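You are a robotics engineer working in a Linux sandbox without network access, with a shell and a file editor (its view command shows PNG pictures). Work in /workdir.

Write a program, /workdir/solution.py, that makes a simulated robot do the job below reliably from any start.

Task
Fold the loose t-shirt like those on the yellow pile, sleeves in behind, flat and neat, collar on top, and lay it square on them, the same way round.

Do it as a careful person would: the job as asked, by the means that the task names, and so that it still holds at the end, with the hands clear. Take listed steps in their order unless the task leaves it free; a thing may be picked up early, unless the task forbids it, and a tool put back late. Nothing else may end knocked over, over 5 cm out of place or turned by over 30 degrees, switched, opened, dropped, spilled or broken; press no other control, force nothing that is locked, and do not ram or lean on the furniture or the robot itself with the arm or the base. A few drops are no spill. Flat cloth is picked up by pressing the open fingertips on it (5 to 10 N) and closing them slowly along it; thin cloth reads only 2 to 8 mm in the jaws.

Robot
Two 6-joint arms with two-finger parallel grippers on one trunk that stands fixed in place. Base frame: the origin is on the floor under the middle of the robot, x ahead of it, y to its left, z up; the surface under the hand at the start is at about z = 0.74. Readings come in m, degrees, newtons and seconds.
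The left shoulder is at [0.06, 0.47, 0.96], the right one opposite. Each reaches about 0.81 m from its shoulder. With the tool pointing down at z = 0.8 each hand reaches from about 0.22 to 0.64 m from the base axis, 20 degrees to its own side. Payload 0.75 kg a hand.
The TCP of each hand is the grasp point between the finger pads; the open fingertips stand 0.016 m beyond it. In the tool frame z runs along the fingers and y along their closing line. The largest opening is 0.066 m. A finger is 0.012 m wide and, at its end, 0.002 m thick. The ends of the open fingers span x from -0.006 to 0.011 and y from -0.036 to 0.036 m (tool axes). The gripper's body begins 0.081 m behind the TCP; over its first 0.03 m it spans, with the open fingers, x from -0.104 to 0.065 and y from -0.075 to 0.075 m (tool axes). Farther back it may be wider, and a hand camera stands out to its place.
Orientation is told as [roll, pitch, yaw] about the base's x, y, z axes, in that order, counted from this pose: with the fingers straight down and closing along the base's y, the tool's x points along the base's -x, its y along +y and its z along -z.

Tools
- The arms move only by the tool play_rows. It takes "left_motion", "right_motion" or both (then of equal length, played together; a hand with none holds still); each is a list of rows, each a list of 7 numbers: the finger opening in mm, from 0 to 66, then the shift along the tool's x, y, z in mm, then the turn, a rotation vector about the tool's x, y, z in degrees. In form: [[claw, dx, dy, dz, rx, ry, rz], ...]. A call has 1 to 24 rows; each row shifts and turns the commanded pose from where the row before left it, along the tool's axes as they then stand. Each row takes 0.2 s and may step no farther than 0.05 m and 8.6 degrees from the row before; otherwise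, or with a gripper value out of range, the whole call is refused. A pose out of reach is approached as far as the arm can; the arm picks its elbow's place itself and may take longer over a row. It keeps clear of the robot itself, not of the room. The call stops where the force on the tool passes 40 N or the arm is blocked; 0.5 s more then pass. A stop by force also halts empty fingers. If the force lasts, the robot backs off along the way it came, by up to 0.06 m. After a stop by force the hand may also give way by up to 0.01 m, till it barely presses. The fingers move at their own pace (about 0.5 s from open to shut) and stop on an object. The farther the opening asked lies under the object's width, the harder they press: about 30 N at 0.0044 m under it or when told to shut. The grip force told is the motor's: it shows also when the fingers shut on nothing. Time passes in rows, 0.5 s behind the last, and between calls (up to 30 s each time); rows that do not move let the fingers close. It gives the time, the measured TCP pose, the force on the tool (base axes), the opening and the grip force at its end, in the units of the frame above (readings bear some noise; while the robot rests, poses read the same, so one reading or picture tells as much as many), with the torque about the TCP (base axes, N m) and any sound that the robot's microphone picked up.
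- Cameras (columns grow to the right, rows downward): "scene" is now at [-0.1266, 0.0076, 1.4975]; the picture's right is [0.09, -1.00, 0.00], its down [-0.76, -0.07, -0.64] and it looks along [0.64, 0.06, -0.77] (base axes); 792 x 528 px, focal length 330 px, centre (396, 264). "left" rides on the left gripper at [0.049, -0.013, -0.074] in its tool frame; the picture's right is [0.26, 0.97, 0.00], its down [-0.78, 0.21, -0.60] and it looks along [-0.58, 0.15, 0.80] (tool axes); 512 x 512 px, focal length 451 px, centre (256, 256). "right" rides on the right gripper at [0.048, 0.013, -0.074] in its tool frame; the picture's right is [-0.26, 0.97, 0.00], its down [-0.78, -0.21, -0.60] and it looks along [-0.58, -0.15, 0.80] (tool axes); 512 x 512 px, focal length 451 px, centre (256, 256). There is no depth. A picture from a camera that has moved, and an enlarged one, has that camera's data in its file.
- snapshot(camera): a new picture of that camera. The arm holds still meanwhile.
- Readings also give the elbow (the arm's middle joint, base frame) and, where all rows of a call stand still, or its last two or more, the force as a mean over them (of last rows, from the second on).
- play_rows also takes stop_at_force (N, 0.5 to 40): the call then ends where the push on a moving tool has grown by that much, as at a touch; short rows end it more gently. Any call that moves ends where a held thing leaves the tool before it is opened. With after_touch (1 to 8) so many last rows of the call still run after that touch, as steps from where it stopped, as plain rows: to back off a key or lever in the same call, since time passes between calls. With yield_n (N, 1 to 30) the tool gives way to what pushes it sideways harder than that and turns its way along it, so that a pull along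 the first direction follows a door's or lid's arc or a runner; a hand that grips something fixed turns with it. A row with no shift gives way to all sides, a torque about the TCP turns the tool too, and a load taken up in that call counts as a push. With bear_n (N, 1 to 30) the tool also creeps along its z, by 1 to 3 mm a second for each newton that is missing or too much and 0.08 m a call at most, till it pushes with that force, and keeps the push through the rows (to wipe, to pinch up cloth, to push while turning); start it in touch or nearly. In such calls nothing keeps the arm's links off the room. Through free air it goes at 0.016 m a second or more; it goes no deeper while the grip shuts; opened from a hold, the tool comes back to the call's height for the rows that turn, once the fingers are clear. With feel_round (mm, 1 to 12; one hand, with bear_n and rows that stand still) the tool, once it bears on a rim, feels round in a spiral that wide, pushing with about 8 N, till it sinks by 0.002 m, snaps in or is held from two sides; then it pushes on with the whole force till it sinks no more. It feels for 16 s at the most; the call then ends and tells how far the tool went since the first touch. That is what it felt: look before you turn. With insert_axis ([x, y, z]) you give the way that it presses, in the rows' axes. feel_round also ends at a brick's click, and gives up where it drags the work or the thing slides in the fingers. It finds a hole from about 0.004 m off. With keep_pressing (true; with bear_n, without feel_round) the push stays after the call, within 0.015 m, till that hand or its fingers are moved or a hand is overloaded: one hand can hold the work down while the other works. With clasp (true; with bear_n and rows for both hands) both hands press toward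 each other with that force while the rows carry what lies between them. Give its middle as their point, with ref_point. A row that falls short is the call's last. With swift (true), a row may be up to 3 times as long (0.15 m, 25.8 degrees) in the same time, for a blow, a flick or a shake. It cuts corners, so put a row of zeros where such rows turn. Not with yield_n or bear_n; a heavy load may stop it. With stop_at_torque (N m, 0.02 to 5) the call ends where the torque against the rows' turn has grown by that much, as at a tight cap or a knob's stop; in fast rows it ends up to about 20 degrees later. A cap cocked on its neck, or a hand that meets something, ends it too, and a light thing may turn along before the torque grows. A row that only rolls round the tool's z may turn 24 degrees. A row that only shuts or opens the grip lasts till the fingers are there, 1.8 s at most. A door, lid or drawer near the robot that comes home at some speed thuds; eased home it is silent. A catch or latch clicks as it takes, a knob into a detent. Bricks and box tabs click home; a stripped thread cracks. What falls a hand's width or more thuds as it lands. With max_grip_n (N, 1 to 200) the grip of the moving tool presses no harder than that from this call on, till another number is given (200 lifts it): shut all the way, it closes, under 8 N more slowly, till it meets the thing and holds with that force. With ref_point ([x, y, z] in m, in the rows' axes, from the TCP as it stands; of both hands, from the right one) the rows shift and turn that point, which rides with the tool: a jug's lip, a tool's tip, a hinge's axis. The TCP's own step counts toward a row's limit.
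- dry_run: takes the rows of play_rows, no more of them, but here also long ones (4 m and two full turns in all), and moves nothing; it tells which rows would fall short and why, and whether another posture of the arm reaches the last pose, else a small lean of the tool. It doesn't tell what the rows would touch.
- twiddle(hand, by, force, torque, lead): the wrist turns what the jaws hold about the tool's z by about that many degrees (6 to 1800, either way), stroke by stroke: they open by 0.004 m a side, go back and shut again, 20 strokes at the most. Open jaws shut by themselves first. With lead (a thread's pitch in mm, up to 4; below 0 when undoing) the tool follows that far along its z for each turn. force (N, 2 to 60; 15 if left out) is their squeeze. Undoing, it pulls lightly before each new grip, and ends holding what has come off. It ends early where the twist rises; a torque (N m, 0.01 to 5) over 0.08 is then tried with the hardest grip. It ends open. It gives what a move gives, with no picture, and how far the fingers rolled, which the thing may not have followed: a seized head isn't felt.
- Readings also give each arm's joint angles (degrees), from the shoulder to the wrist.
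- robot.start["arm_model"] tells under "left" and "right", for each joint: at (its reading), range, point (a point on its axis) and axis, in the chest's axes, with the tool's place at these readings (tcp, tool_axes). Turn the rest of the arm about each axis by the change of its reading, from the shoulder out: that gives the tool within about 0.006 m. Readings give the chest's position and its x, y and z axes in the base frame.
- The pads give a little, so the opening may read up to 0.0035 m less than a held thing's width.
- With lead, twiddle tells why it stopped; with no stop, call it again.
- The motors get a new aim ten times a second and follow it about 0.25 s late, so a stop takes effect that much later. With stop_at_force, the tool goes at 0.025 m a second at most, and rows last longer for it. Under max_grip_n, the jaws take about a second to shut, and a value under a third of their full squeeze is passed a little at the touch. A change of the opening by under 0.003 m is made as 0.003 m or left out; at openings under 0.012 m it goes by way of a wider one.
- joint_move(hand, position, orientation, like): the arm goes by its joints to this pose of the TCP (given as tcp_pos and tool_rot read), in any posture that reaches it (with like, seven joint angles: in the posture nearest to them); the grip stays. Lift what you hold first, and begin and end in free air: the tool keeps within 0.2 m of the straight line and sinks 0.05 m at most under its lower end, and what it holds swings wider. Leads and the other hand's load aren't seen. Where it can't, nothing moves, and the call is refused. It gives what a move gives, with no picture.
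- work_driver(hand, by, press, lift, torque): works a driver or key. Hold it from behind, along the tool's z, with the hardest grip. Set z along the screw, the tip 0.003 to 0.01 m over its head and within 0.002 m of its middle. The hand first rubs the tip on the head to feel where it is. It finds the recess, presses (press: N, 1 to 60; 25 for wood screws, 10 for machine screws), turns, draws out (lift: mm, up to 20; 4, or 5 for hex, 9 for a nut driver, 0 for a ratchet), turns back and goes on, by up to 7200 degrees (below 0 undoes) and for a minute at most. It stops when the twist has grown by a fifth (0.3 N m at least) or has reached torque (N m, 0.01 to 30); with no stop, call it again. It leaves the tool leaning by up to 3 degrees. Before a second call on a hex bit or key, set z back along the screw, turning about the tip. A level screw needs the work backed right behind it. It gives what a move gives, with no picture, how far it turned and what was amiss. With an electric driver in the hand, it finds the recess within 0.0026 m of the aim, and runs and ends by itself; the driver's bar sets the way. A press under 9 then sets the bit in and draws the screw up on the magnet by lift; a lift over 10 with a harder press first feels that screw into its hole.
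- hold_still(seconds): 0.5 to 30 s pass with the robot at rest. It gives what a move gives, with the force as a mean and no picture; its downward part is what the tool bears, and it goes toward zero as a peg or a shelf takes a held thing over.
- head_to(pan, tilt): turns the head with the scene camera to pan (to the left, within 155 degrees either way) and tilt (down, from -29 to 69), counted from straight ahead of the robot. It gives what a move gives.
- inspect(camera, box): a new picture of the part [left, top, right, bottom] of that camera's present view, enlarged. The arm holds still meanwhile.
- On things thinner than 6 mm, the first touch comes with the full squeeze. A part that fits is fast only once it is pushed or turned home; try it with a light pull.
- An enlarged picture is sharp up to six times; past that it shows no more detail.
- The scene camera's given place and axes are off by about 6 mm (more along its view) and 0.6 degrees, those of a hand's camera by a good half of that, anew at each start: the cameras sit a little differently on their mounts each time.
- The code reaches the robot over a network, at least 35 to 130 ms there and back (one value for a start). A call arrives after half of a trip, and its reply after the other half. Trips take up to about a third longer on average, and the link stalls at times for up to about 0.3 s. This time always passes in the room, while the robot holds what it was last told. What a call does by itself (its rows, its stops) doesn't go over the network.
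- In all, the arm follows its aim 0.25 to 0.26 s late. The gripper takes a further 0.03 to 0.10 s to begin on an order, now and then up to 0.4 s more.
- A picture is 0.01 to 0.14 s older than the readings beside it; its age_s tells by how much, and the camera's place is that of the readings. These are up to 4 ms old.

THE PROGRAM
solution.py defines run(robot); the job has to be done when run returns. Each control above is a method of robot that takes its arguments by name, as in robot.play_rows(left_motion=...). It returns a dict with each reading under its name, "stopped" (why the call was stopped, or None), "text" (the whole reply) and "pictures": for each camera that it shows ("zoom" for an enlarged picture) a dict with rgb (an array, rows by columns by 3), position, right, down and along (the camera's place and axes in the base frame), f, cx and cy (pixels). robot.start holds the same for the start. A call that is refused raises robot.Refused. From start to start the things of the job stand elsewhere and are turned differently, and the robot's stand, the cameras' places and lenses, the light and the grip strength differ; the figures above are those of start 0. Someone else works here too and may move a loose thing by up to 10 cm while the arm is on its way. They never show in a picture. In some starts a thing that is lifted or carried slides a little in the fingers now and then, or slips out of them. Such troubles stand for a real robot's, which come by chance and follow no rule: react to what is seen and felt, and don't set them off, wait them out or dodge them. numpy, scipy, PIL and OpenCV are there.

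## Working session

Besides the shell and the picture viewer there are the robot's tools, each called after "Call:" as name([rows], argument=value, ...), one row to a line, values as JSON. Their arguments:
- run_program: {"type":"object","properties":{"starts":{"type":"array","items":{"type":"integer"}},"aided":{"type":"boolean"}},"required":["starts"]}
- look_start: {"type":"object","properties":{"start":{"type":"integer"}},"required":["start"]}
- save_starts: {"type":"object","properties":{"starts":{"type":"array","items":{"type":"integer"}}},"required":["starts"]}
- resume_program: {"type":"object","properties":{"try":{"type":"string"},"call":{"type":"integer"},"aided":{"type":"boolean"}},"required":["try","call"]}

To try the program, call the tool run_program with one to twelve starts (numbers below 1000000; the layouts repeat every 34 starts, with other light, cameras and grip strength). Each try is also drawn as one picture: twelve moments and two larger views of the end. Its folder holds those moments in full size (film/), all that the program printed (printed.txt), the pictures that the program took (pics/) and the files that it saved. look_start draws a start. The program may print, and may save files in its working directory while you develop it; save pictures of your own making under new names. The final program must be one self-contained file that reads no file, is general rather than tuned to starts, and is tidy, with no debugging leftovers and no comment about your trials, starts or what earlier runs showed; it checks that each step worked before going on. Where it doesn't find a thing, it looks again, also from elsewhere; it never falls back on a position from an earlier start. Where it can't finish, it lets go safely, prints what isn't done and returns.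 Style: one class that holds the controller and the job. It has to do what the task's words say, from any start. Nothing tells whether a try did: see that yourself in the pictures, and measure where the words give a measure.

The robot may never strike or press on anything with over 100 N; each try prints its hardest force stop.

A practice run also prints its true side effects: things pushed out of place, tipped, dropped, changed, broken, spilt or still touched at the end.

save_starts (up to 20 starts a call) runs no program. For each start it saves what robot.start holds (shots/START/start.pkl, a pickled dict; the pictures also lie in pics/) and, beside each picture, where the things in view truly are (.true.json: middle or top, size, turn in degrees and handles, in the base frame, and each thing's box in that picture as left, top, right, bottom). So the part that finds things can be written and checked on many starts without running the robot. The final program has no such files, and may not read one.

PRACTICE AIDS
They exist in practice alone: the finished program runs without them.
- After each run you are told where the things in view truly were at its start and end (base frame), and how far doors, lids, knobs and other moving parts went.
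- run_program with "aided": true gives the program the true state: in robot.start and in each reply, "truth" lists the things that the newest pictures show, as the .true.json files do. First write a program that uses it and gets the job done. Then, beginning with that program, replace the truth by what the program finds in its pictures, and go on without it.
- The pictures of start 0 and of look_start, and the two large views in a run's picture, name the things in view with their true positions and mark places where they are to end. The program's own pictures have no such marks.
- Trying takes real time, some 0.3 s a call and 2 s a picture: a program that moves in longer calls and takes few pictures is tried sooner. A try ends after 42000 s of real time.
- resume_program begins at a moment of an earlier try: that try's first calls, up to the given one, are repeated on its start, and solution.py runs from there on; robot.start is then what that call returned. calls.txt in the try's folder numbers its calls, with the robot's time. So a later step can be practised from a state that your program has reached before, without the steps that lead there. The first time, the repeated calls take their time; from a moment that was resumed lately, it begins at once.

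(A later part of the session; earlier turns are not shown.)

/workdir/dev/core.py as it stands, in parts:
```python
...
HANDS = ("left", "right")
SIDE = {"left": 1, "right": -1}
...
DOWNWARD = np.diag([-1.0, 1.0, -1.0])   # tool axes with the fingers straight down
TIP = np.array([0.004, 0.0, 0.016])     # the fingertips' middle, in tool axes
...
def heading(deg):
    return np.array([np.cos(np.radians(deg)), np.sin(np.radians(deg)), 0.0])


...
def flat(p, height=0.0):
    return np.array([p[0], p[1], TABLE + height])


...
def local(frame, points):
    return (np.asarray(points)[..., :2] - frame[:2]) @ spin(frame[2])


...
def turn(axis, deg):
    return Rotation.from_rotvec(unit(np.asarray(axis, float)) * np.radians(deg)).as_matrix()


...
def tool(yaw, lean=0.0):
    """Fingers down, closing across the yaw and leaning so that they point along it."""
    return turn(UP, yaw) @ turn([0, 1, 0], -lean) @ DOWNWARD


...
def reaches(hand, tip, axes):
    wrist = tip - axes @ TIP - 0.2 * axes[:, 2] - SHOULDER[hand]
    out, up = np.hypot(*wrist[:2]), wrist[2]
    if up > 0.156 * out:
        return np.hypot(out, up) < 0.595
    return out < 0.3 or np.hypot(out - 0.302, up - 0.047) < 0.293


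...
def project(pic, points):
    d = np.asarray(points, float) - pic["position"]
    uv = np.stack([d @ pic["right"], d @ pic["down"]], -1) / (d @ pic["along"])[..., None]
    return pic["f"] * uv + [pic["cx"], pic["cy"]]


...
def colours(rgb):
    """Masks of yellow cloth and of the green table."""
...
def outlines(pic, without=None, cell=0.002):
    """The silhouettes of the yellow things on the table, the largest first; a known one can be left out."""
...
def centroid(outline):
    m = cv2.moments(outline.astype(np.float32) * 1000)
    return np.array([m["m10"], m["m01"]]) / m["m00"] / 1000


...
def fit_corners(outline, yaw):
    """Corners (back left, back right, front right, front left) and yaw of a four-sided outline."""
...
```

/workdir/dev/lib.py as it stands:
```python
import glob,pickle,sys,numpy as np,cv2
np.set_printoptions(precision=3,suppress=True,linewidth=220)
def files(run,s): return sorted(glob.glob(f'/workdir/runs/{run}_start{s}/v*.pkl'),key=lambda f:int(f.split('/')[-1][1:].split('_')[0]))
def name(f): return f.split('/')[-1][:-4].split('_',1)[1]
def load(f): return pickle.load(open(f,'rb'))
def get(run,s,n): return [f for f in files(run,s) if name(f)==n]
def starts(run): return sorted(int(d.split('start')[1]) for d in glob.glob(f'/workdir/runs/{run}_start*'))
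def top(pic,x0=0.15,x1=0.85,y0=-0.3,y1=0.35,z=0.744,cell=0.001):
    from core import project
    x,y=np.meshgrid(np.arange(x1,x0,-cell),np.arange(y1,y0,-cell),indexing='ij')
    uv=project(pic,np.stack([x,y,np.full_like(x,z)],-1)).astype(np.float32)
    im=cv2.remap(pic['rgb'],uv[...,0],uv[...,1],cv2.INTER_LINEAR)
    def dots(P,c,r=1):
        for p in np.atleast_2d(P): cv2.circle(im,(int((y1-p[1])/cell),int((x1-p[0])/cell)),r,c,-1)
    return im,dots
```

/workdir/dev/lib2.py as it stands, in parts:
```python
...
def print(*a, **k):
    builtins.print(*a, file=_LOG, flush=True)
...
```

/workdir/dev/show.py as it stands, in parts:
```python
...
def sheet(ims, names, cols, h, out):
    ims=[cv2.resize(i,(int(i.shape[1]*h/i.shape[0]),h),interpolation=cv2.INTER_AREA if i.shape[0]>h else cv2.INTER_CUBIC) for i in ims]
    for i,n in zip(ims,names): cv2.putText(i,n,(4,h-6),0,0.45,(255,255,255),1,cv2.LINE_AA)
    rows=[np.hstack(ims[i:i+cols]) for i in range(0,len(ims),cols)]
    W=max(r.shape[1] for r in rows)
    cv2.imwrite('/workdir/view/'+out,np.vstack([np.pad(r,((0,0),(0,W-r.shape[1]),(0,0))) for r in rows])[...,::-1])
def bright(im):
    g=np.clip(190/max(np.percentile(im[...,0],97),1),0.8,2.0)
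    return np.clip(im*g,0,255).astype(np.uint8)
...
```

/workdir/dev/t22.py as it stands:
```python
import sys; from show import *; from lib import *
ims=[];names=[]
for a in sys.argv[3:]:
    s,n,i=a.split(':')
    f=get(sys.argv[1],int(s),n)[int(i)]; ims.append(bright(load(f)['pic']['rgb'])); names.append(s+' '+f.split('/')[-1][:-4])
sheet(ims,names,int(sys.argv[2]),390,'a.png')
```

View /workdir/view/b.png

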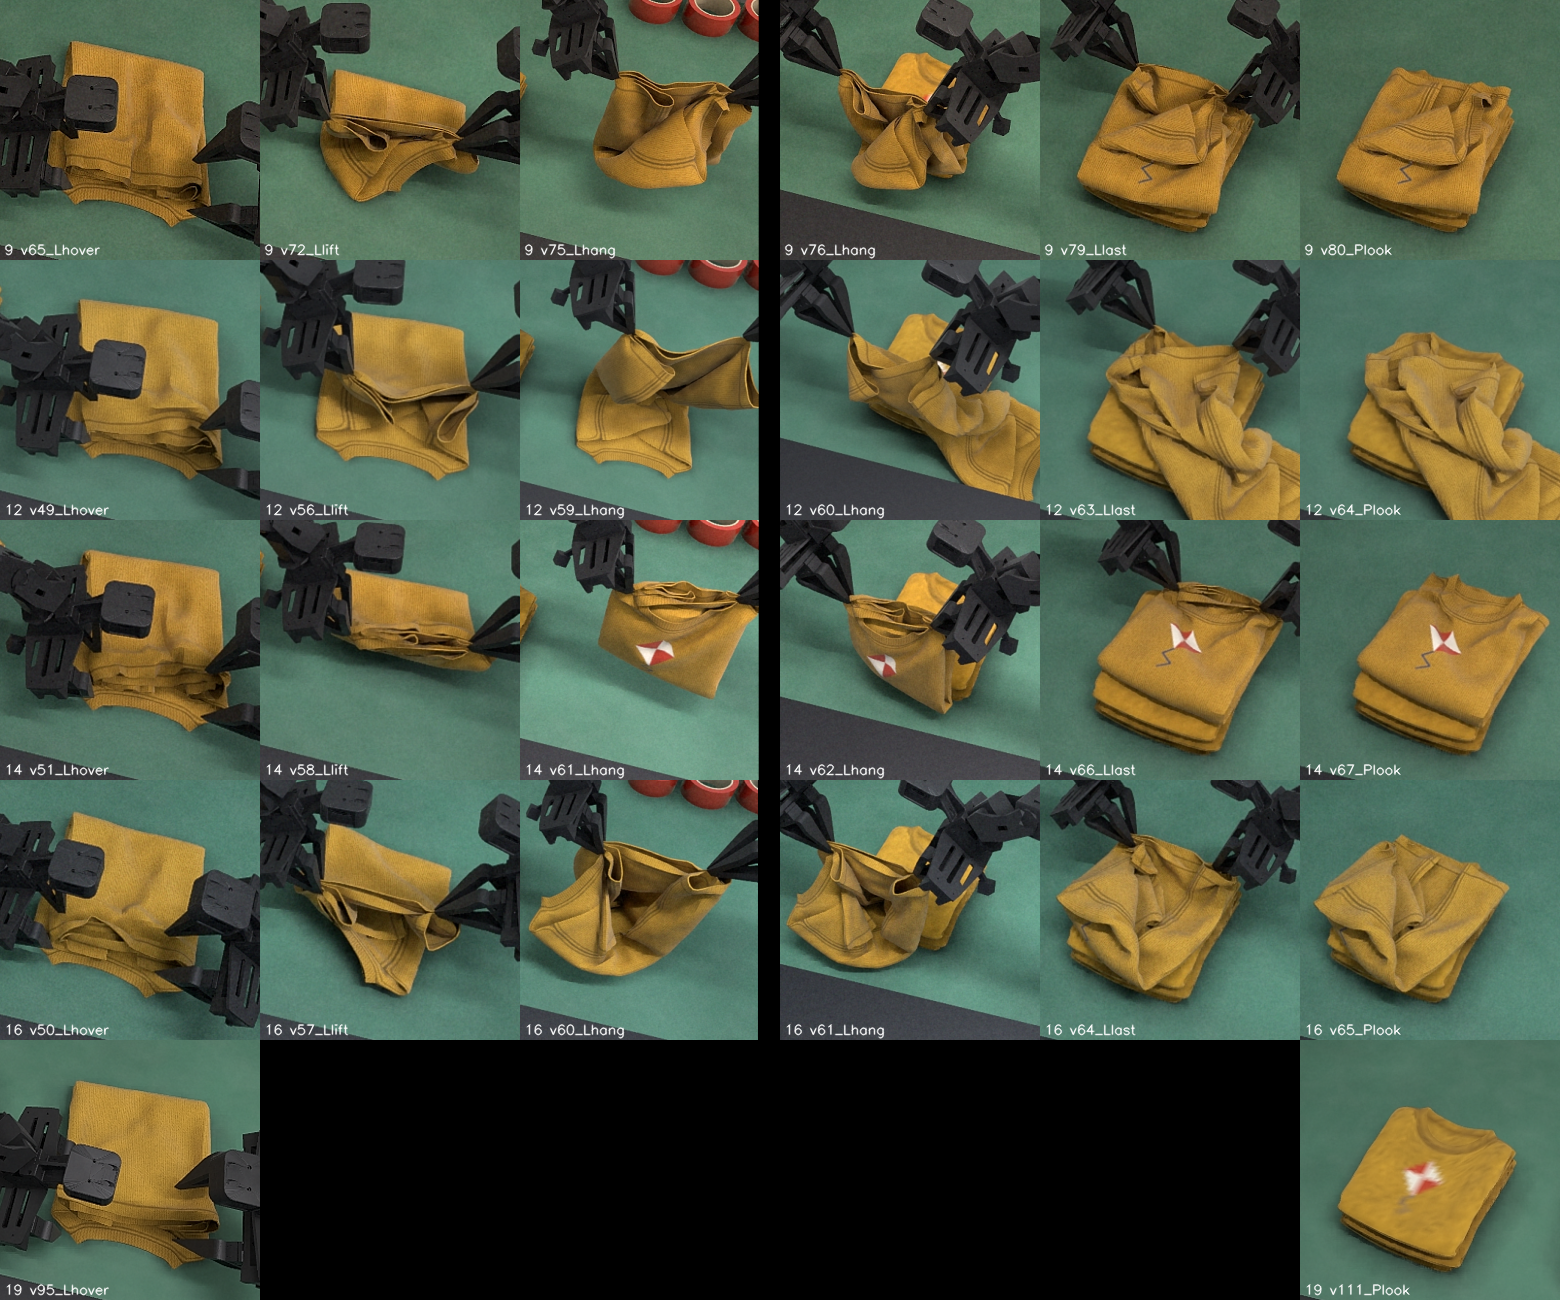

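```bash
cd /workdir/dev; cat > t25.py <<'E'
"""t25.py RUN starts stage [idx]: hand-camera crops about the fingertips, pressed and pinched"""
import sys; from show import *; from lib import *; from core import *
run,st=sys.argv[1],sys.argv[3]; idx=int(sys.argv[4]) if len(sys.argv)>4 else 0; ims=[];names=[]
for s in sys.argv[2].split(','):
    for h in HANDS:
        for n in ('pressed','pinched'):
            fs=get(run,int(s),f'{st}{n}_{h}')
            if len(fs)<=max(idx,0): ims.append(np.zeros((50,50,3),np.uint8)); names.append(''); continue
            d=load(fs[idx]); p=d['pic']; r=d['read']
            ax=Rotation.from_euler("xyz",r[h+"_tool_rot"],degrees=True).as_matrix()@DOWNWARD
            u,v=project(p,r[h+'_tcp_pos']+ax@TIP).astype(int); R=170
            im=np.pad(p['rgb'],((R,R),(R,R),(0,0)))[v-20:v+2*R-20,u:u+2*R]
            ims.append(bright(im)); names.append(f"{s} {h[0]} {n} {1000*r[h+'_finger_gap']:.1f}")
sheet(ims,names,int(sys.argv[5]) if len(sys.argv)>5 else 4,int(sys.argv[6]) if len(sys.argv)>6 else 330,'a.png')
E
python3 t25.py 014 1,14,3,9,0 L; grep -a -h 'out of reach' ../runs/014_start19/log.txt | head -3 | cut -c1-600; python3 - <<'E'
import pickle,numpy as np
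d=pickle.load(open('/workdir/shots/0/start.pkl','rb'))
for j in d['arm_model']['right']['joints'] if 'joints' in d['arm_model']['right'] else [d['arm_model']['right']]: print(j)
from lib import *
for s in (1,2,8,12,16,19):
    r=load(get('014',s,'Lpressed_right')[0])['read']; print(s,r['right_joint angles'],r['left_joint angles'])
E
```

```text
  #110 n=5 l:[ 0.33  -0.069  0.758] e=[ 3 -3 20] F=[0 2 6] g=58.1 r:[ 0.321 -0.185  0.762] e=[ 2  5 25] F=[-3 -1  3] g=58.3 ['right hand out of reach, approached as far as the arm can: row 3 (row 3: joint 6 at its end (1 is at the shoulder); short by 0.012 m and 1.0 degrees)']
  #143 n=5 l:[ 0.316 -0.078  0.761] e=[ 6 -2 24] F=[ 1 -1  2] g=56.6 r:[ 0.319 -0.201  0.778] e=[11  4 40] F=[0 0 1] g=56.9 ['right hand out of reach, approached as far as the arm can: row 2 (row 2: joint 6 at its end (1 is at the shoulder); short by 0.011 m and 0.0 degrees)']
  #157 n=16 l:[ 0.31  -0.074  0.774] e=[ 1  8 -3] F=[-4  4  2] g=58.3 r:[ 0.316 -0.203  0.794] e=[ 4  1 17] F=[0 1 2] g=56.9 ['right hand out of reach, approached as far as the arm can: row 16 (row 16: joint 6 at its end (1 is at the shoulder); short by 0.016 m and 0.0 degrees)']
{'at': [60.5, 16.82, 0.0, 69.51, 0.05, 94.49, 60.41], 'range': [[-175.0, 175.0], [-104.0, 70.0], [0.0, 0.0], [2.0, 178.0], [-175.0, 175.0], [-105.0, 126.0], [-175.0, 175.0]], 'point': [[0.06, -0.47, -0.0481], [0.06, -0.47, 0.0], [0.06, -0.47, 0.0], [0.1308, -0.3448, 0.2699], [0.2291, -0.1711, 0.2827], [0.2782, -0.0843, 0.2891], [0.2774, -0.0855, 0.1844]], 'axis': [[0.0, 0.0, 1.0], [-0.8704, 0.4924, 0.0], [0.0, 0.0, 0.0], [-0.8704, 0.4924, 0.0], [0.4914, 0.8686, 0.064], [-0.8704, 0.4923, 0.0009], [-0.0078, -0.012, -0.9999]], 'slides': [False, False, False, False, False, False, False], 'tcp': [0.2767, -0.0867,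 0.0894], 'tool_axes': [[-1.0, -0.0009, 0.007], [-0.001, 0.9999, -0.012], [-0.007, -0.012, -0.9999]]}
1 [37.5, 25.8, 0.0, 136.8, 126.8, 27.5, -173.5] [59.0, 46.4, 0.0, 86.2, 52.3, 18.1, -86.1]
2 [34.3, 23.2, 0.0, 138.4, 118.6, 27.2, -174.9] [63.7, 46.6, 0.0, 85.6, 32.6, 10.5, -61.3]
8 [28.7, 26.0, 0.0, 134.3, 96.6, 31.5, -157.3] [61.1, 47.6, 0.0, 84.3, 45.6, 16.8, -69.7]
12 [31.8, 22.8, 0.0, 139.6, 117.5, 28.2, -174.5] [62.6, 46.0, 0.0, 86.3, 39.2, 11.1, -69.4]
16 [41.0, 24.5, 0.0, 138.8, 133.2, 24.9, -174.9] [56.9, 45.1, 0.0, 88.5, 58.8, 20.3, -95.8]
19 [36.9, 22.3, 0.0, 138.4, 125.6, 24.8, -175.1] [59.6, 44.8, 0.0, 88.2, 52.0, 14.3, -86.9]
```

View /workdir/view/a.png

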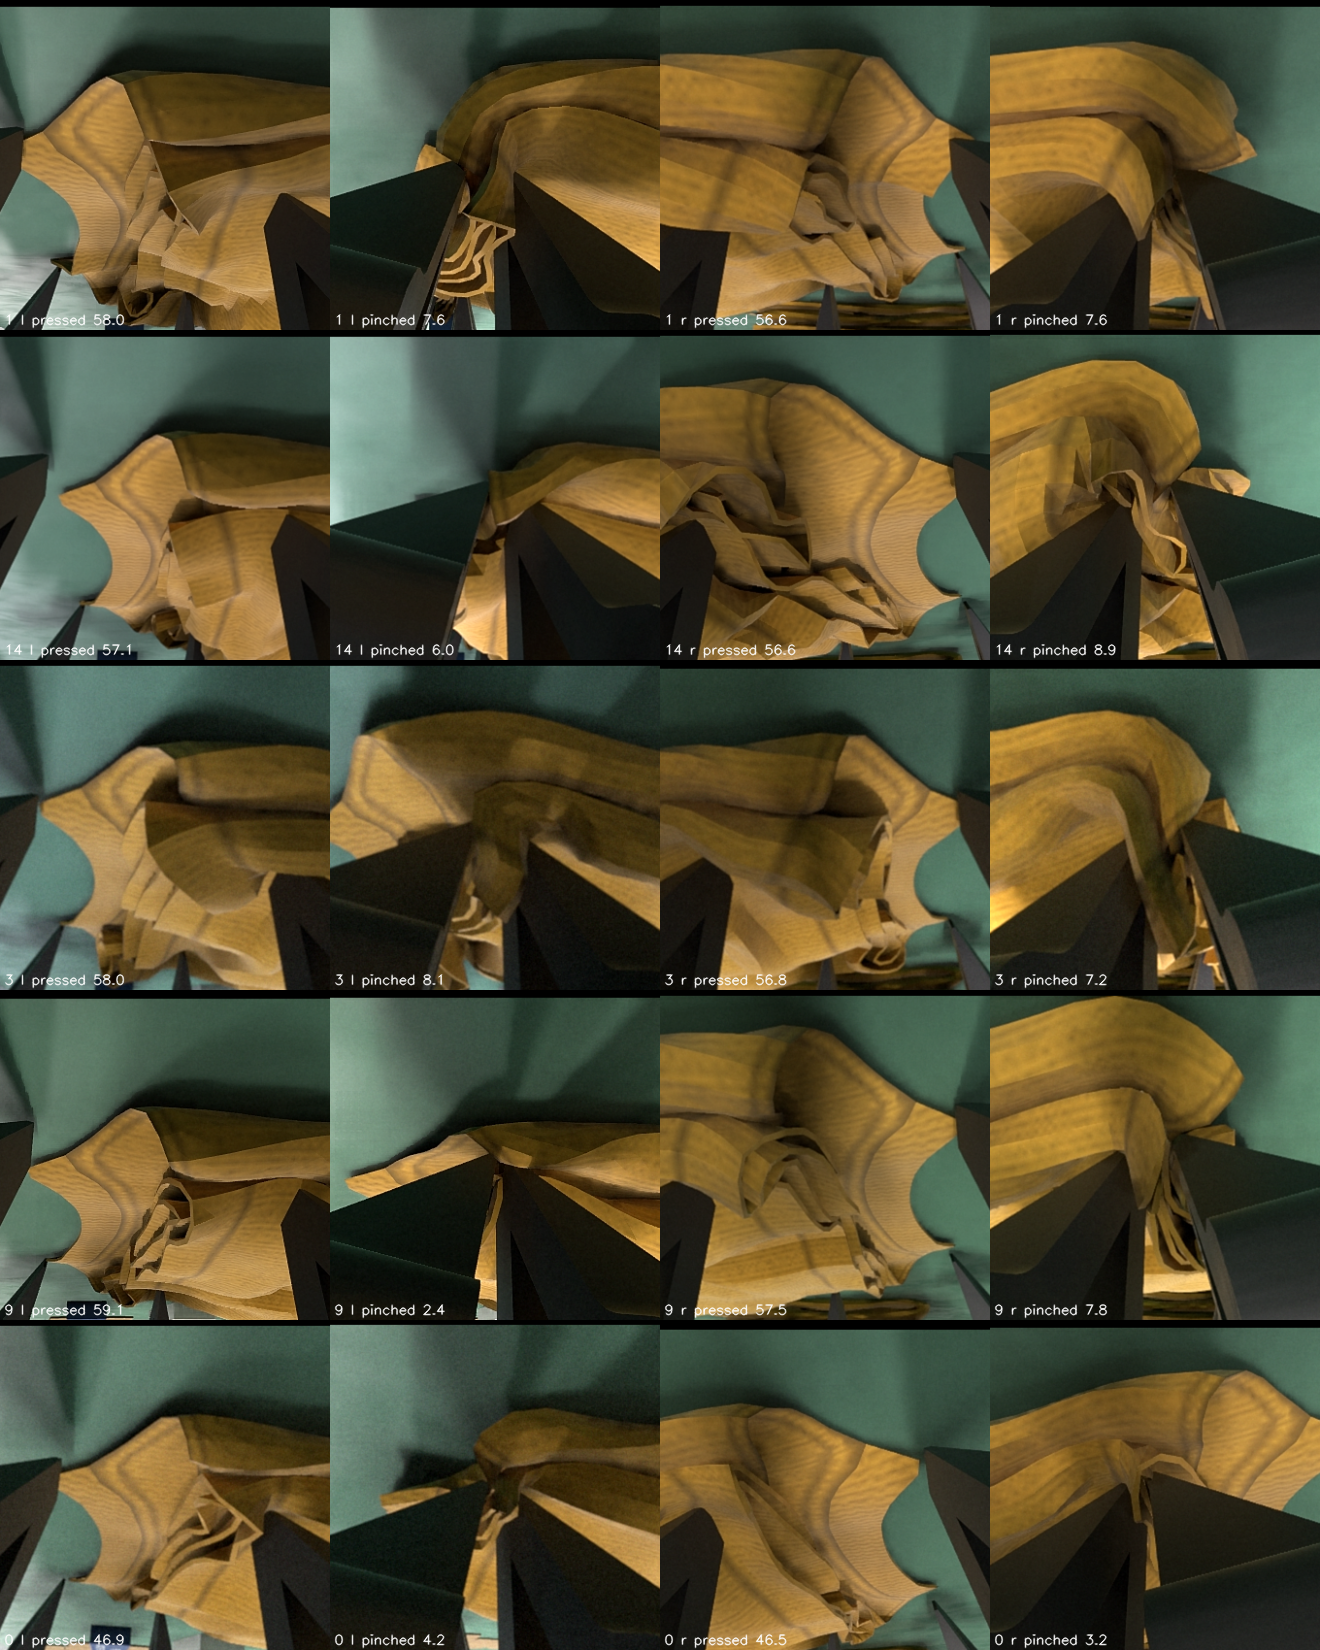

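```bash
cd /workdir/dev; python3 t25.py 014 2,12,19,16,4 L; cat > ik.py <<'E'
"""Joint angles for a tool pose (dev only)."""
import numpy as np
from scipy.spatial.transform import Rotation as Rot
L1,L2,L3=0.3059,0.2968,0.2
def Rz(a): return Rot.from_euler('z',a).as_matrix()
def Ry(a): return Rot.from_euler('y',a).as_matrix()
def ik(hand,tcp,R,prev=None):
    w=np.asarray(tcp)-L3*R[:,2]-[0.06,0.47 if hand=='left' else -0.47,0.96]
    q1=np.arctan2(w[1],w[0]); r=np.hypot(*w[:2]); d=min(np.linalg.norm(w),L1+L2-1e-6)
    el=np.arctan2(w[2],r); a=np.arccos((L1*L1+d*d-L2*L2)/(2*L1*d)); b=np.arccos((L2*L2+d*d-L1*L1)/(2*L2*d))
    up=np.pi/2-(el+a); fore=np.pi/2-(el-b)
    M=(Rz(q1)@Ry(fore)).T@R
    q6=np.arccos(np.clip(M[2,2],-1,1)); q5=np.arctan2(M[1,2],M[0,2]); q7=np.arctan2(M[2,1],-M[2,0])
    return np.degrees([q1,up,fore-up,q5,q6,q7])
if __name__=='__main__':
    from lib import *; from core import *
    np.set_printoptions(precision=1,suppress=True)
    for s in (1,8):
        r=load(get('014',s,'Lpressed_right')[0])['read']
        for h in HANDS:
            R=Rot.from_euler("xyz",r[h+"_tool_rot"],degrees=True).as_matrix()@DOWNWARD
            print(h,r[h+'_joint angles'],ik(h,r[h+'_tcp_pos'],R))
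    for x,y in ((.33,-.14),(.33,-.08),(.38,-.14),(.38,-.08),(.45,-.1),(.5,-.05)):
        for diag in (0,20):
            for dip in (5,10):
                o=[]
                for h,s in SIDE.items():
                    R=turn(heading(180-diag*s+90),dip)@tool(-(90+diag)*s,37); tip=flat((x,y+.063*s)); o.append((ik(h,tip-R@TIP,R)[3:],reaches(h,tip,R)))
                print(x,y,diag,dip,*o[0],*o[1])
E
python3 ik.py
```

```text
left [59.0, 46.4, 0.0, 86.2, 52.3, 18.1, -86.1] [-59.   58.2  74.2 -52.2  18.2  85.9]
right [37.5, 25.8, 0.0, 136.8, 126.8, 27.5, -173.5] [  37.5   37.7  125.3  127.3   27.7 -174.1]
left [61.1, 47.6, 0.0, 84.3, 45.6, 16.8, -69.7] [-61.1  59.4  72.4 -45.2  16.9  69.1]
right [28.7, 26.0, 0.0, 134.3, 96.6, 31.5, -157.3] [  28.8   37.8  122.8   97.3   31.5 -158. ]
0.33 -0.14 0 5 [-46.3  20.4  72.7] True [  98.6   30.  -156.3] True
0.33 -0.14 0 10 [-44.4  14.7  73. ] True [ 111.9   29.  -170.8] True
0.33 -0.14 20 5 [-48.   37.8  91.7] True [  69.9   39.1 -147.9] True
0.33 -0.14 20 10 [-51.3  31.5  97.7] True [  79.    36.6 -159.4] True
0.33 -0.08 0 5 [-68.1  18.3  98.8] True [  99.4   25.9 -147.5] True
0.33 -0.08 0 10 [-77.2  12.9 109.7] True [ 114.2   24.1 -163.3] True
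0.33 -0.08 20 5 [-57.3  35.1 106.6] True [  70.8   36.9 -139.3] True
0.33 -0.08 20 10 [-63.3  29.6 115.1] True [  80.2   33.7 -150.8] True
0.38 -0.14 0 5 [-41.2  26.8  70.4] True [  83.9   31.4 -143.8] True
0.38 -0.14 0 10 [-39.7  20.9  71.4] True [  95.8   28.9 -157.3] True
0.38 -0.14 20 5 [-43.1  45.   88.3] True [  60.9   43.2 -139.9] True
0.38 -0.14 20 10 [-45.6  38.3  94. ] True [  68.4   39.8 -149.9] True
0.38 -0.08 0 5 [-57.   23.6  90.9] True [  83.6   27.9 -134.6] True
0.38 -0.08 0 10 [-61.6  17.8  97.6] True [  96.    24.7 -148.6] True
0.38 -0.08 20 5 [-50.7  41.2 102. ] True [  61.5   41.3 -131.8] True
0.38 -0.08 20 10 [-55.2  35.2 109.3] True [  69.1   37.3 -141.7] True
0.45 -0.1 0 5 [-42.   33.9  76.9] True [  66.9   33.8 -122.6] True
0.45 -0.1 0 10 [-42.6  27.5  80.3] True [  75.5   29.4 -133.4] True
0.45 -0.1 20 5 [-41.1  53.7  90.7] True [  51.9   49.3 -125.3] True
0.45 -0.1 20 10 [-43.7  46.4  97. ] True [  57.4   44.6 -133.6] True
0.5 -0.05 0 5 [-43.5  38.9  83.8] True [  54.5   37.5 -104.9] True
0.5 -0.05 0 10 [-45.5  32.4  88.7] True [  59.9   31.9 -112.8] True
0.5 -0.05 20 5 [-40.6  59.8  94.7] True [  45.7   55.6 -112.2] True
0.5 -0.05 20 10 [-43.3  52.2 101.5] True [  49.7   49.8 -119.3] True
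```

View /workdir/view/a.png

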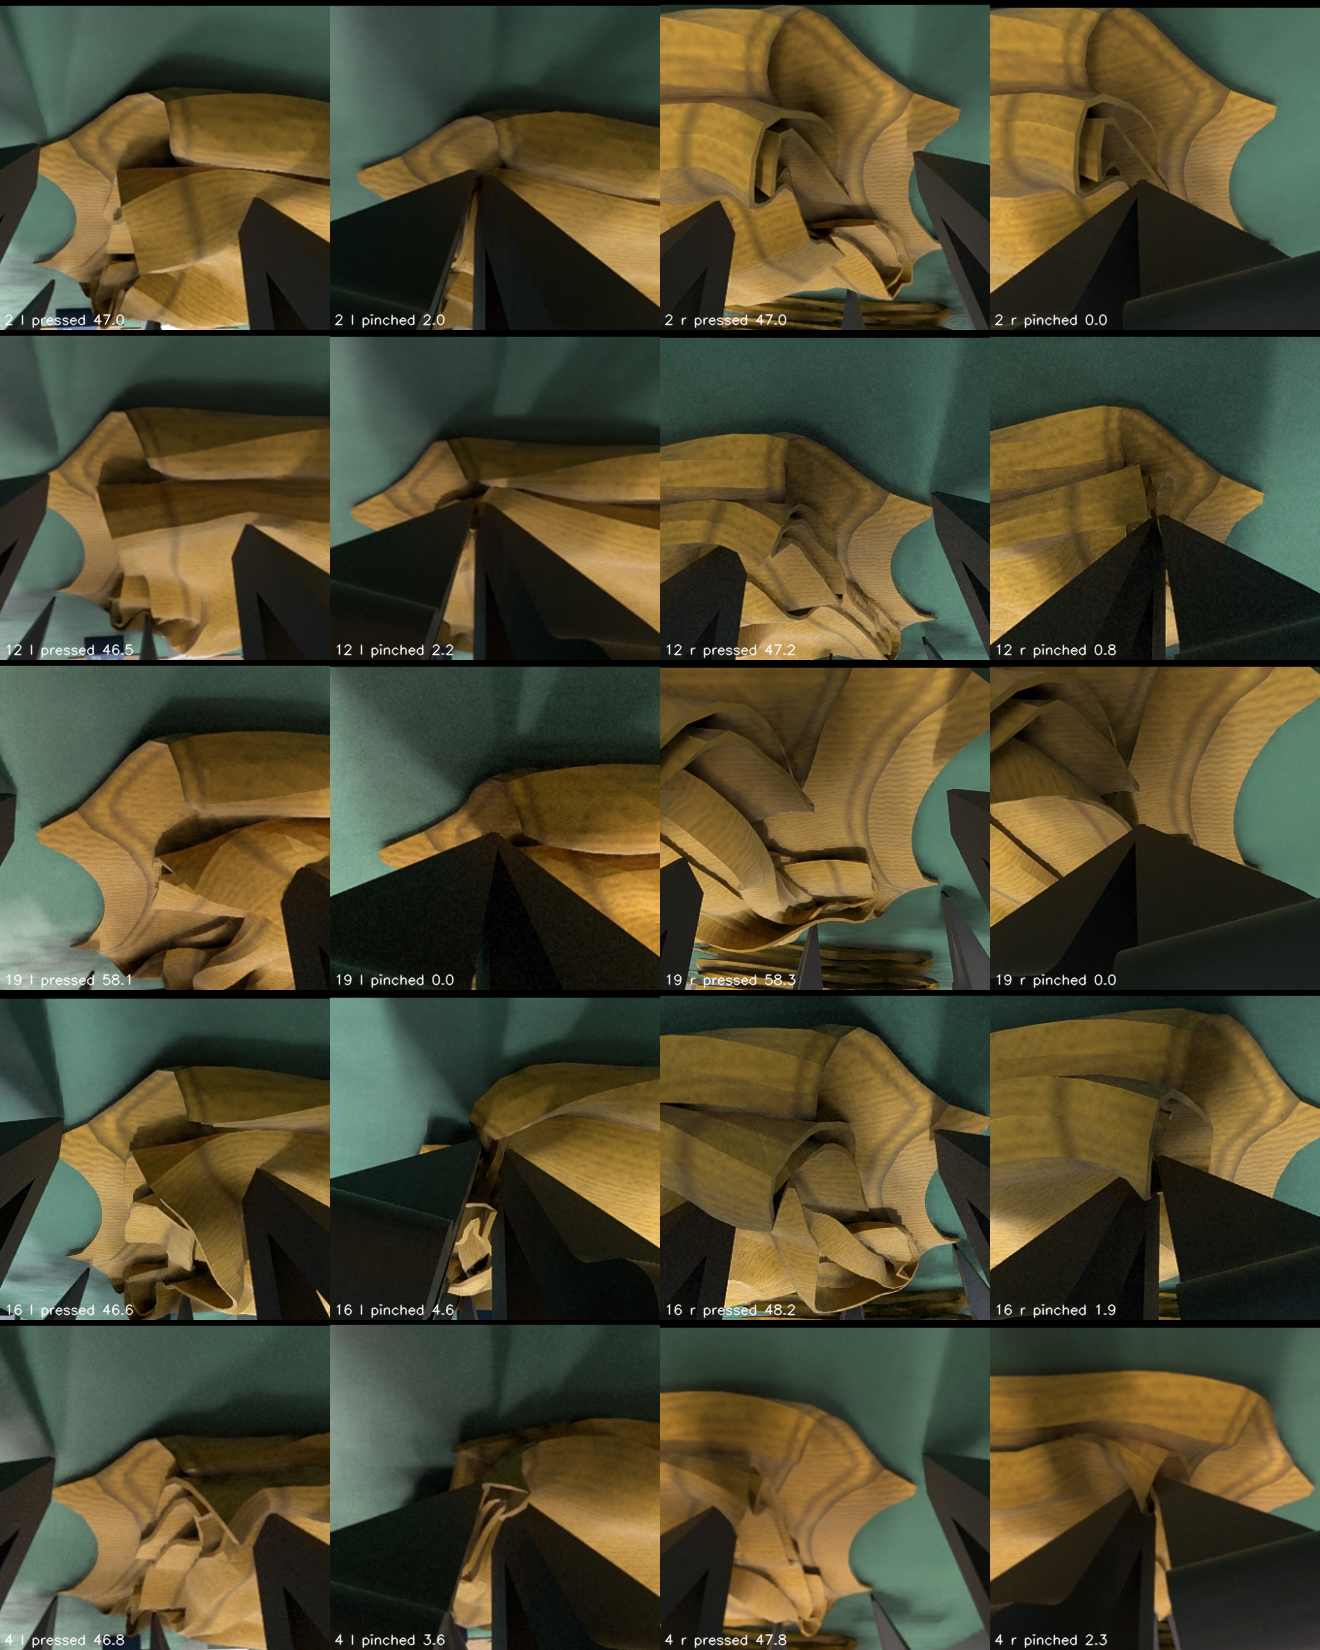

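```bash
cd /workdir/dev; grep -a -v -E 'piles|^  #' ../runs/014_start5/log.txt | cut -c1-150 | sed 's/  */ /g' | head -24; for s in 0 1 2 3 4 8 9 12 14 16 19; do echo "--- $s $(sed -n '/step fold_first/,/step fold_in_half/p' ../runs/014_start$s/log.txt | grep -a -c -E 'SETBACK|g=0\.[0-7]')"; sed -n '/step fold_in_half/,/step lay_on/p' ../runs/014_start$s/log.txt | grep -a -E '^tips|SETBACK|^length|^folded|n=(7|8|9) l:.*g=[0-9]\..*r:' | sed 's/  */ /g; s/\([0-9]\.[0-9][0-9][0-9]\)[0-9]*/\1/g; s/#[0-9]* n=[0-9] l:.*\(g=[0-9.]*\) r:.*\(g=[0-9.]*\).*/\1 \2/' | cut -c1-100 | tr '\n' ';' | sed 's/folded \[[^]]*\]//g'; echo; done; python3 rows.py 014 300 0,1,2,3,4,8,9,12,14,16,19 'Hlook:-1@0.14' 'Llook:2@0.14' 6; cp ../view/a.png ../view/b.png; python3 t22.py 014 2 5:Alook:0 5:Alook:1
```

```text
start 5 (0.052, 12)
#### step fold_first_side
== v01 Alook call=4 t=2 real=15
 truth {'centre': [0.479, 0.049, 0.742], 'corners': [[0.234, 0.194, 0.742], [0.263, -0.138, 0.742], [0.616, -0.193, 0.743], [0.572, 0.31, 0.743]], '
pile [ 0.436 0.455 -3.113] [0.191 0.167 0.063]
bring [ -0.278 0.226 -84.75 ]
== v04 Ahover call=8 t=7 real=28
moved 2 1161
== v05 Alook call=12 t=18 real=516
 truth {'centre': [0.536, 0.045, 0.742], 'corners': [[0.281, 0.142, 0.741], [0.385, -0.19, 0.742], [0.715, -0.175, 0.742], [0.778, 0.166, 0.742]], '
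pile [ 0.436 0.455 -2.989] [0.191 0.167 0.063]
track [-0.001 0.001] -3.0 1.0
bring [0.024 0.011 3. ]
== v06 Ahover call=14 t=21 real=528
moved 3 1363
== v07 Alook call=17 t=27 real=631
 truth {'centre': [0.53, 0.039, 0.743], 'corners': [[0.277, 0.146, 0.741], [0.385, -0.191, 0.742], [0.7, -0.184, 0.745], [0.774, 0.143, 0.742]], 'to
pile [ 0.436 0.455 -2.995] [0.191 0.167 0.063]
track [0.008 0.008] 1.5 0.71
bring [-0.01 0.002 -1.5 ]
SETBACK the shirt's edge is not where it should be
== v08 Alook call=19 t=28 real=636
 truth {'centre': [0.53, 0.039, 0.743], 'corners': [[0.277, 0.146, 0.741], [0.385, -0.191, 0.742], [0.7, -0.184, 0.745], [0.774, 0.143, 0.742]], 'to
pile [ 0.436 0.455 -2.964] [0.191 0.167 0.063]
--- 0 0
 [-210.9 82. -213.3 -81.9 216. -84.5 208.2 84.5]; [-212. 76.4 -213.8 -76.4 214.8 -83.2 211. 83.1];tips left -0.004 [-9.716 -8.186 0. ];tips right -0.002 [-5.904 5.889 0. ]; g=4.9 g=3.5;length [-0.089 0.127] 0.223; [-107.1 80.2 -100.5 -80.2 106.5 -85.2 101.1 85.2];
--- 1 0
 [-210.6 88.3 -212.6 -88.3 210.7 -89.9 212.5 89.9]; [-214. 82.7 -215.1 -82.7 215.2 -88.4 214. 88.4];tips left 0.013 [-10.736 9.91 0. ];tips right -0.012 [-13.541 15.887 0. ]; g=3.4 g=3.6;length [-0.088 0.132] 0.227; [-106.3 86.7 -104.7 -86.7 104.7 -89.4 106.2 89.4];
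--- 2 0
 [-214.2 87.5 -217.2 -87.5 215.9 -90.9 215.5 90.9]; [-215.6 81.1 -215.4 -81.1 214.5 -89.3 216.5 89.3];tips left -0.013 [ 3.644 -16.906 0. ];tips right 0.003 [-4.742 -0.131 0. ]; g=3.0 g=3.7;length [-0.087 0.131] 0.226; [-103.5 87.1 -102.8 -87.1 100.5 -89.4 105.9 89.5];
--- 3 0
 [-213.8 92.5 -217.4 -92.6 216.2 -87.8 214.9 87.8]; [-216.8 86.5 -216.3 -86.5 216.3 -86.5 216.8 86.5];tips left 0.001 [-2.108 -2.032 0. ];tips right -0.000 [-2.74 3.96 0. ]; g=3.5 g=2.9;length [-0.084 0.133] 0.226; [-104.6 91.8 -100. -91.6 98.1 -87. 106.4 86.9];
--- 4 0
 [-212.2 82.4 -213.4 -82.3 213.4 -85.8 212.2 85.8]; [-210.5 80.1 -219.9 -80.1 205.1 -81.6 225.3 81.6];tips left None [-10.347 -0.98 0. ];tips right 0.028 [ 8.22 -25.179 0. ];length [-0.081 0.138] 0.227; [-102.7 84.6 -105.6 -84.7 101.2 -89. 107. 89.1];
--- 8 0
 [-216.2 81.8 -207.8 -82. 210.2 -94.4 213.8 94.6]; [-206.5 80.1 -207.1 -80.2 199.6 -89.4 213.9 89.6];tips left -0.007 [ 7.339 -10.687 0. ];tips right 0.012 [10.019 -8.567 0. ]; g=2.9 g=3.6;length [-0.089 0.128] 0.225; [-106.3 83.3 -101.1 -83.6 101.1 -93.6 106.3 93.9];
--- 9 0
 [-212.8 86.5 -216.1 -86.5 213.5 -90.3 215.3 90.3]; [-211.5 78.7 -212.7 -78.8 211.2 -91. 213.1 91. ];tips left 0.034 [16.181 31.478 0. ];tips right -0.004 [9.476 8.276 0. ]; g=0.0 g=6.7;tips left 0.009 [16.899 6.488 0. ];SETBACK the fingers get no hold of the cloth; [-214.3 82.5 -205.3 -82.6 206.6 -90.7 212.9 90.8]; [-217.4 81.1 -206.7 -81.3 212.1 -91.5 212. 91.6];tips left 0.011 [16.576 8.326 0. ];tips right 0.009 [10.069 -5.804 0. ]; g=4.3 g=3.0;length [-0.096 0.123] 0.226; [-107.7 85.2 -101.8 -85.4 102.5 -92.8 107. 93. ];
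--- 12 0
 [-217.5 88.1 -214.5 -88.1 218.6 -88. 213.3 88. ]; [-214.1 79.4 -217.7 -79.4 213.3 -89.4 218.5 89.5];tips left 0.006 [2.674 3.002 0. ];tips right -0.009 [-0.508 13. 0. ]; g=4.1 g=3.8;length [-0.085 0.138] 0.231; [-101.2 86.9 -106.2 -86.9 104.9 -88.5 102.6 88.5];
--- 14 0
 [-216.2 87.1 -215.5 -87.1 213.7 -93.5 218. 93.6]; [-217.5 81.2 -214.3 -81.2 215.6 -91.7 216.2 91.8];tips left 0.008 [5.898 4.898 0. ];tips right -0.012 [-9.211 16.163 0. ]; g=7.2 g=2.9;length [-0.083 0.139] 0.229; [-109.1 87.6 -104. -87.7 103. -92.3 110.1 92.4];
--- 16 0
 [-212. 85.2 -214.9 -85.2 211.6 -91.5 215.3 91.5]; [-208.6 82.4 -215.9 -82.4 209.9 -88.6 214.7 88.6];tips left 0.003 [12.761 0.306 0. ];tips right -0.000 [-5.91 3.86 0. ]; g=4.5 g=3.5;length [-0.085 0.131] 0.223; [-105. 85.4 -99.1 -85.6 99.3 -92.3 104.8 92.5];
--- 19 0
 [-213.6 80.7 -214.5 -80.7 212.8 -88.4 215.3 88.4]; [-212.5 84.6 -214.6 -84.6 205.9 -82.8 221.2 82.8];tips left -0.002 [10.625 -5.411 0. ];tips right 0.013 [ 5.519 -9.705 0. ]; g=3.6 g=2.9;length [-0.083 0.139] 0.225; [-106.1 85.3 -105. -85.4 99.7 -88.2 111.4 88.3];
```

View /workdir/view/b.png

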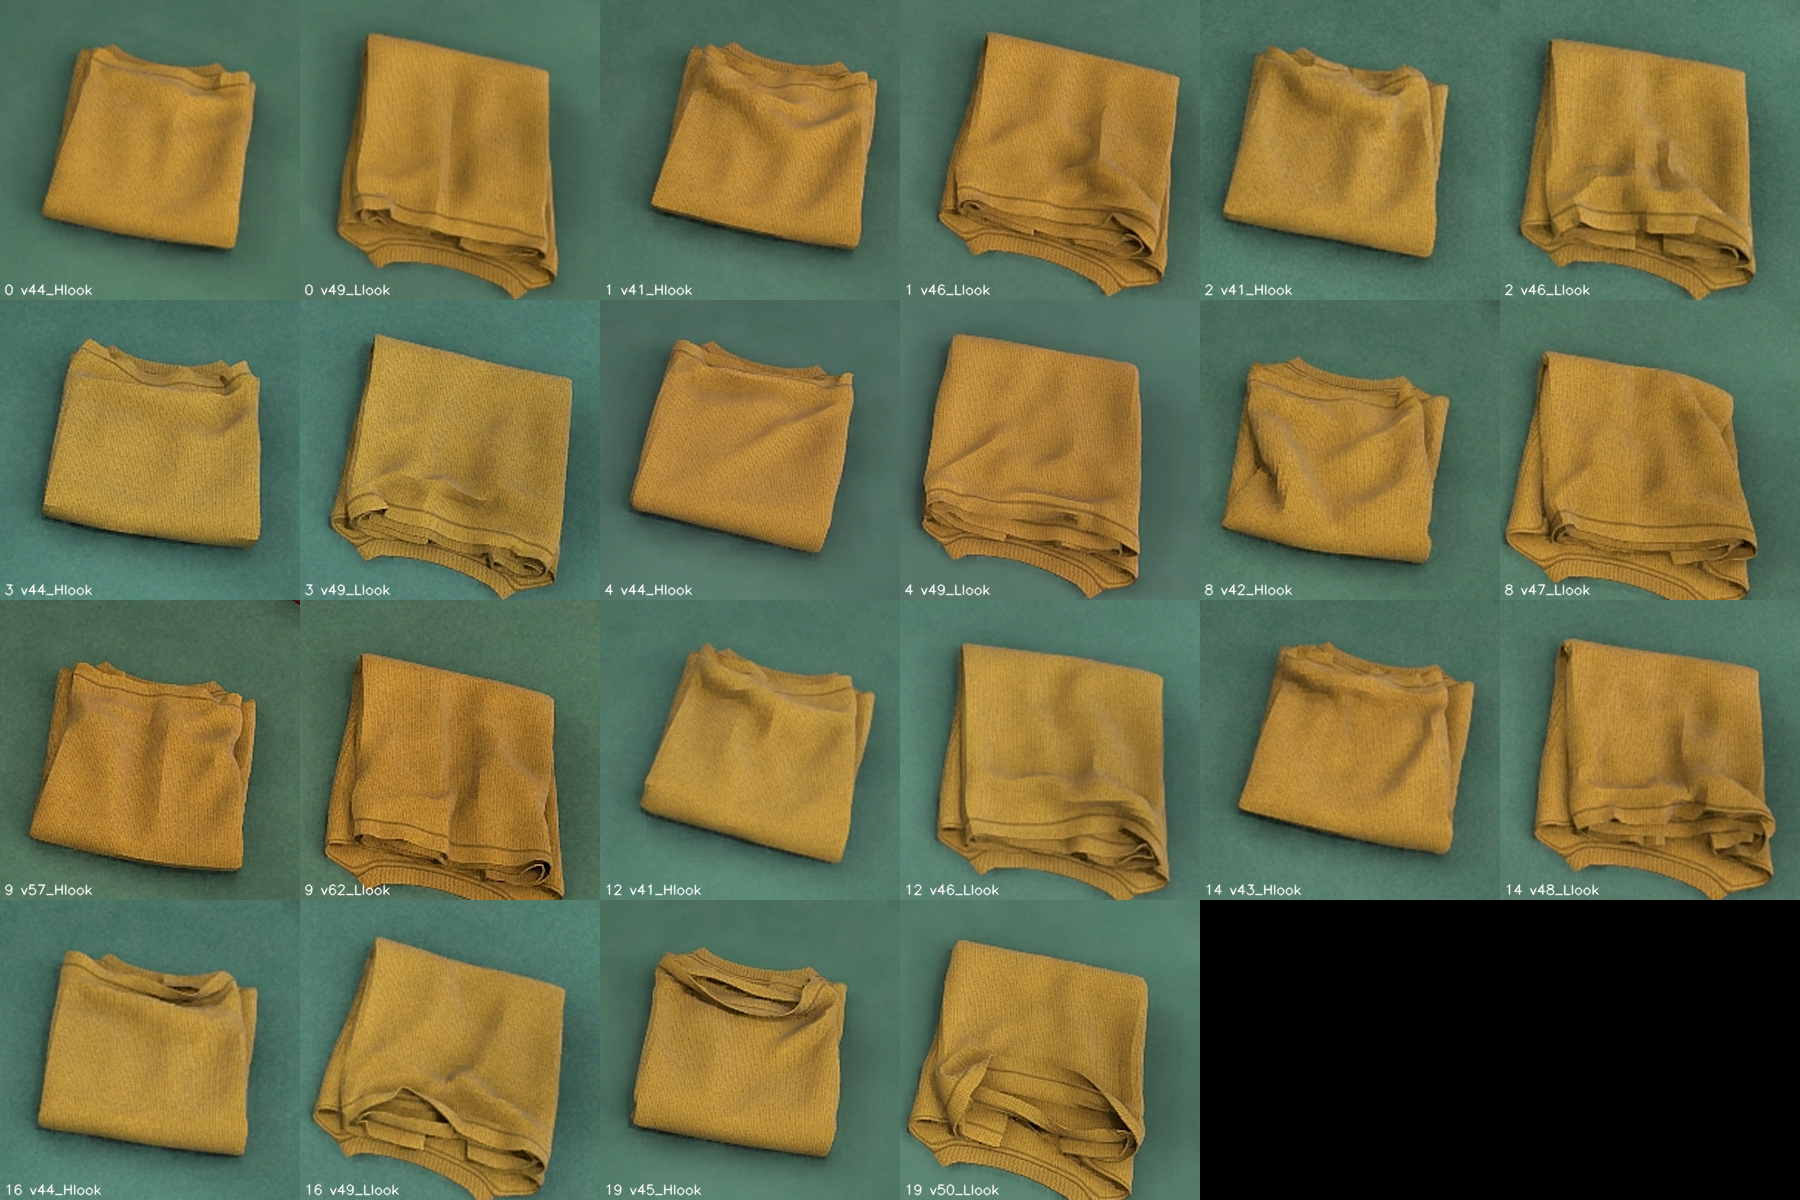

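```bash
cd /workdir/dev; cat > t26.py <<'E'
from show import *; from lib import *; from core import *
fs=get('014',5,'Alook'); ims=[]
for f in fs[1:3]:
    d=load(f); p=d['pic']; im=np.ascontiguousarray(bright(p['rgb']))
    y,g=colours(p['rgb']); im2=im.copy(); im2[~y]//=3
    for o in outlines(p): cv2.polylines(im2,[project(p,[flat(q) for q in o]).astype(np.int32)],True,(255,0,0),1)
    ims+=[im,im2]; r=p['rgb'][y].astype(float); print(p['rgb'].shape,np.percentile(r,[5,50,95],axis=0),np.percentile(r[:,1]/r[:,0],[1,50,99]),np.percentile(r[:,2]/r[:,0],[1,50,99]))
sheet(ims[2:],['a','b'],2,750,'a.png')
E
python3 t26.py; python3 - <<'E'
from lib import *; from core import *
for run in ('013','014'):
  o=[]
  for s in starts(run):
    f=get(run,s,'Llook')
    if not f: continue
    d=load(f[0]); t=[t for t in d['truth'] if 'loose' in t['name']][0]; c,yaw=fit_corners(min(outlines(d['pic']),key=lambda o:centroid(o)[1]),0)
    fr=np.r_[t['neck'][:2],yaw]; uv=local(fr,np.array(t['corners'][:2])); o.append((s,*(1000*uv.mean(0)).round().astype(int).tolist()))
  print(run,o)
E
```

```text
(528, 792, 3) [[ 95.  71.  24.]
 [135. 102.  41.]
 [150. 116.  53.]] [0.698 0.756 0.836] [0.146 0.307 0.473]
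(528, 792, 3) [[ 94.  71.  24.]
 [134. 101.  40.]
 [151. 116.  53.]] [0.697 0.756 0.839] [0.148 0.305 0.478]
013 [(0, -218, -1), (1, -216, 3), (2, -214, 10), (3, -215, 0), (5, -117, -78), (8, -211, 0), (9, -216, 2), (12, -212, -6), (14, -212, 6), (16, -215, 3), (19, -218, 6)]
014 [(0, -214, -2), (1, -215, 0), (2, -210, 5), (3, -207, 4), (4, -213, -2), (8, -212, -1), (9, -211, 4), (12, -106, -92), (14, -214, 3), (16, -211, 4), (19, -216, 5)]
```

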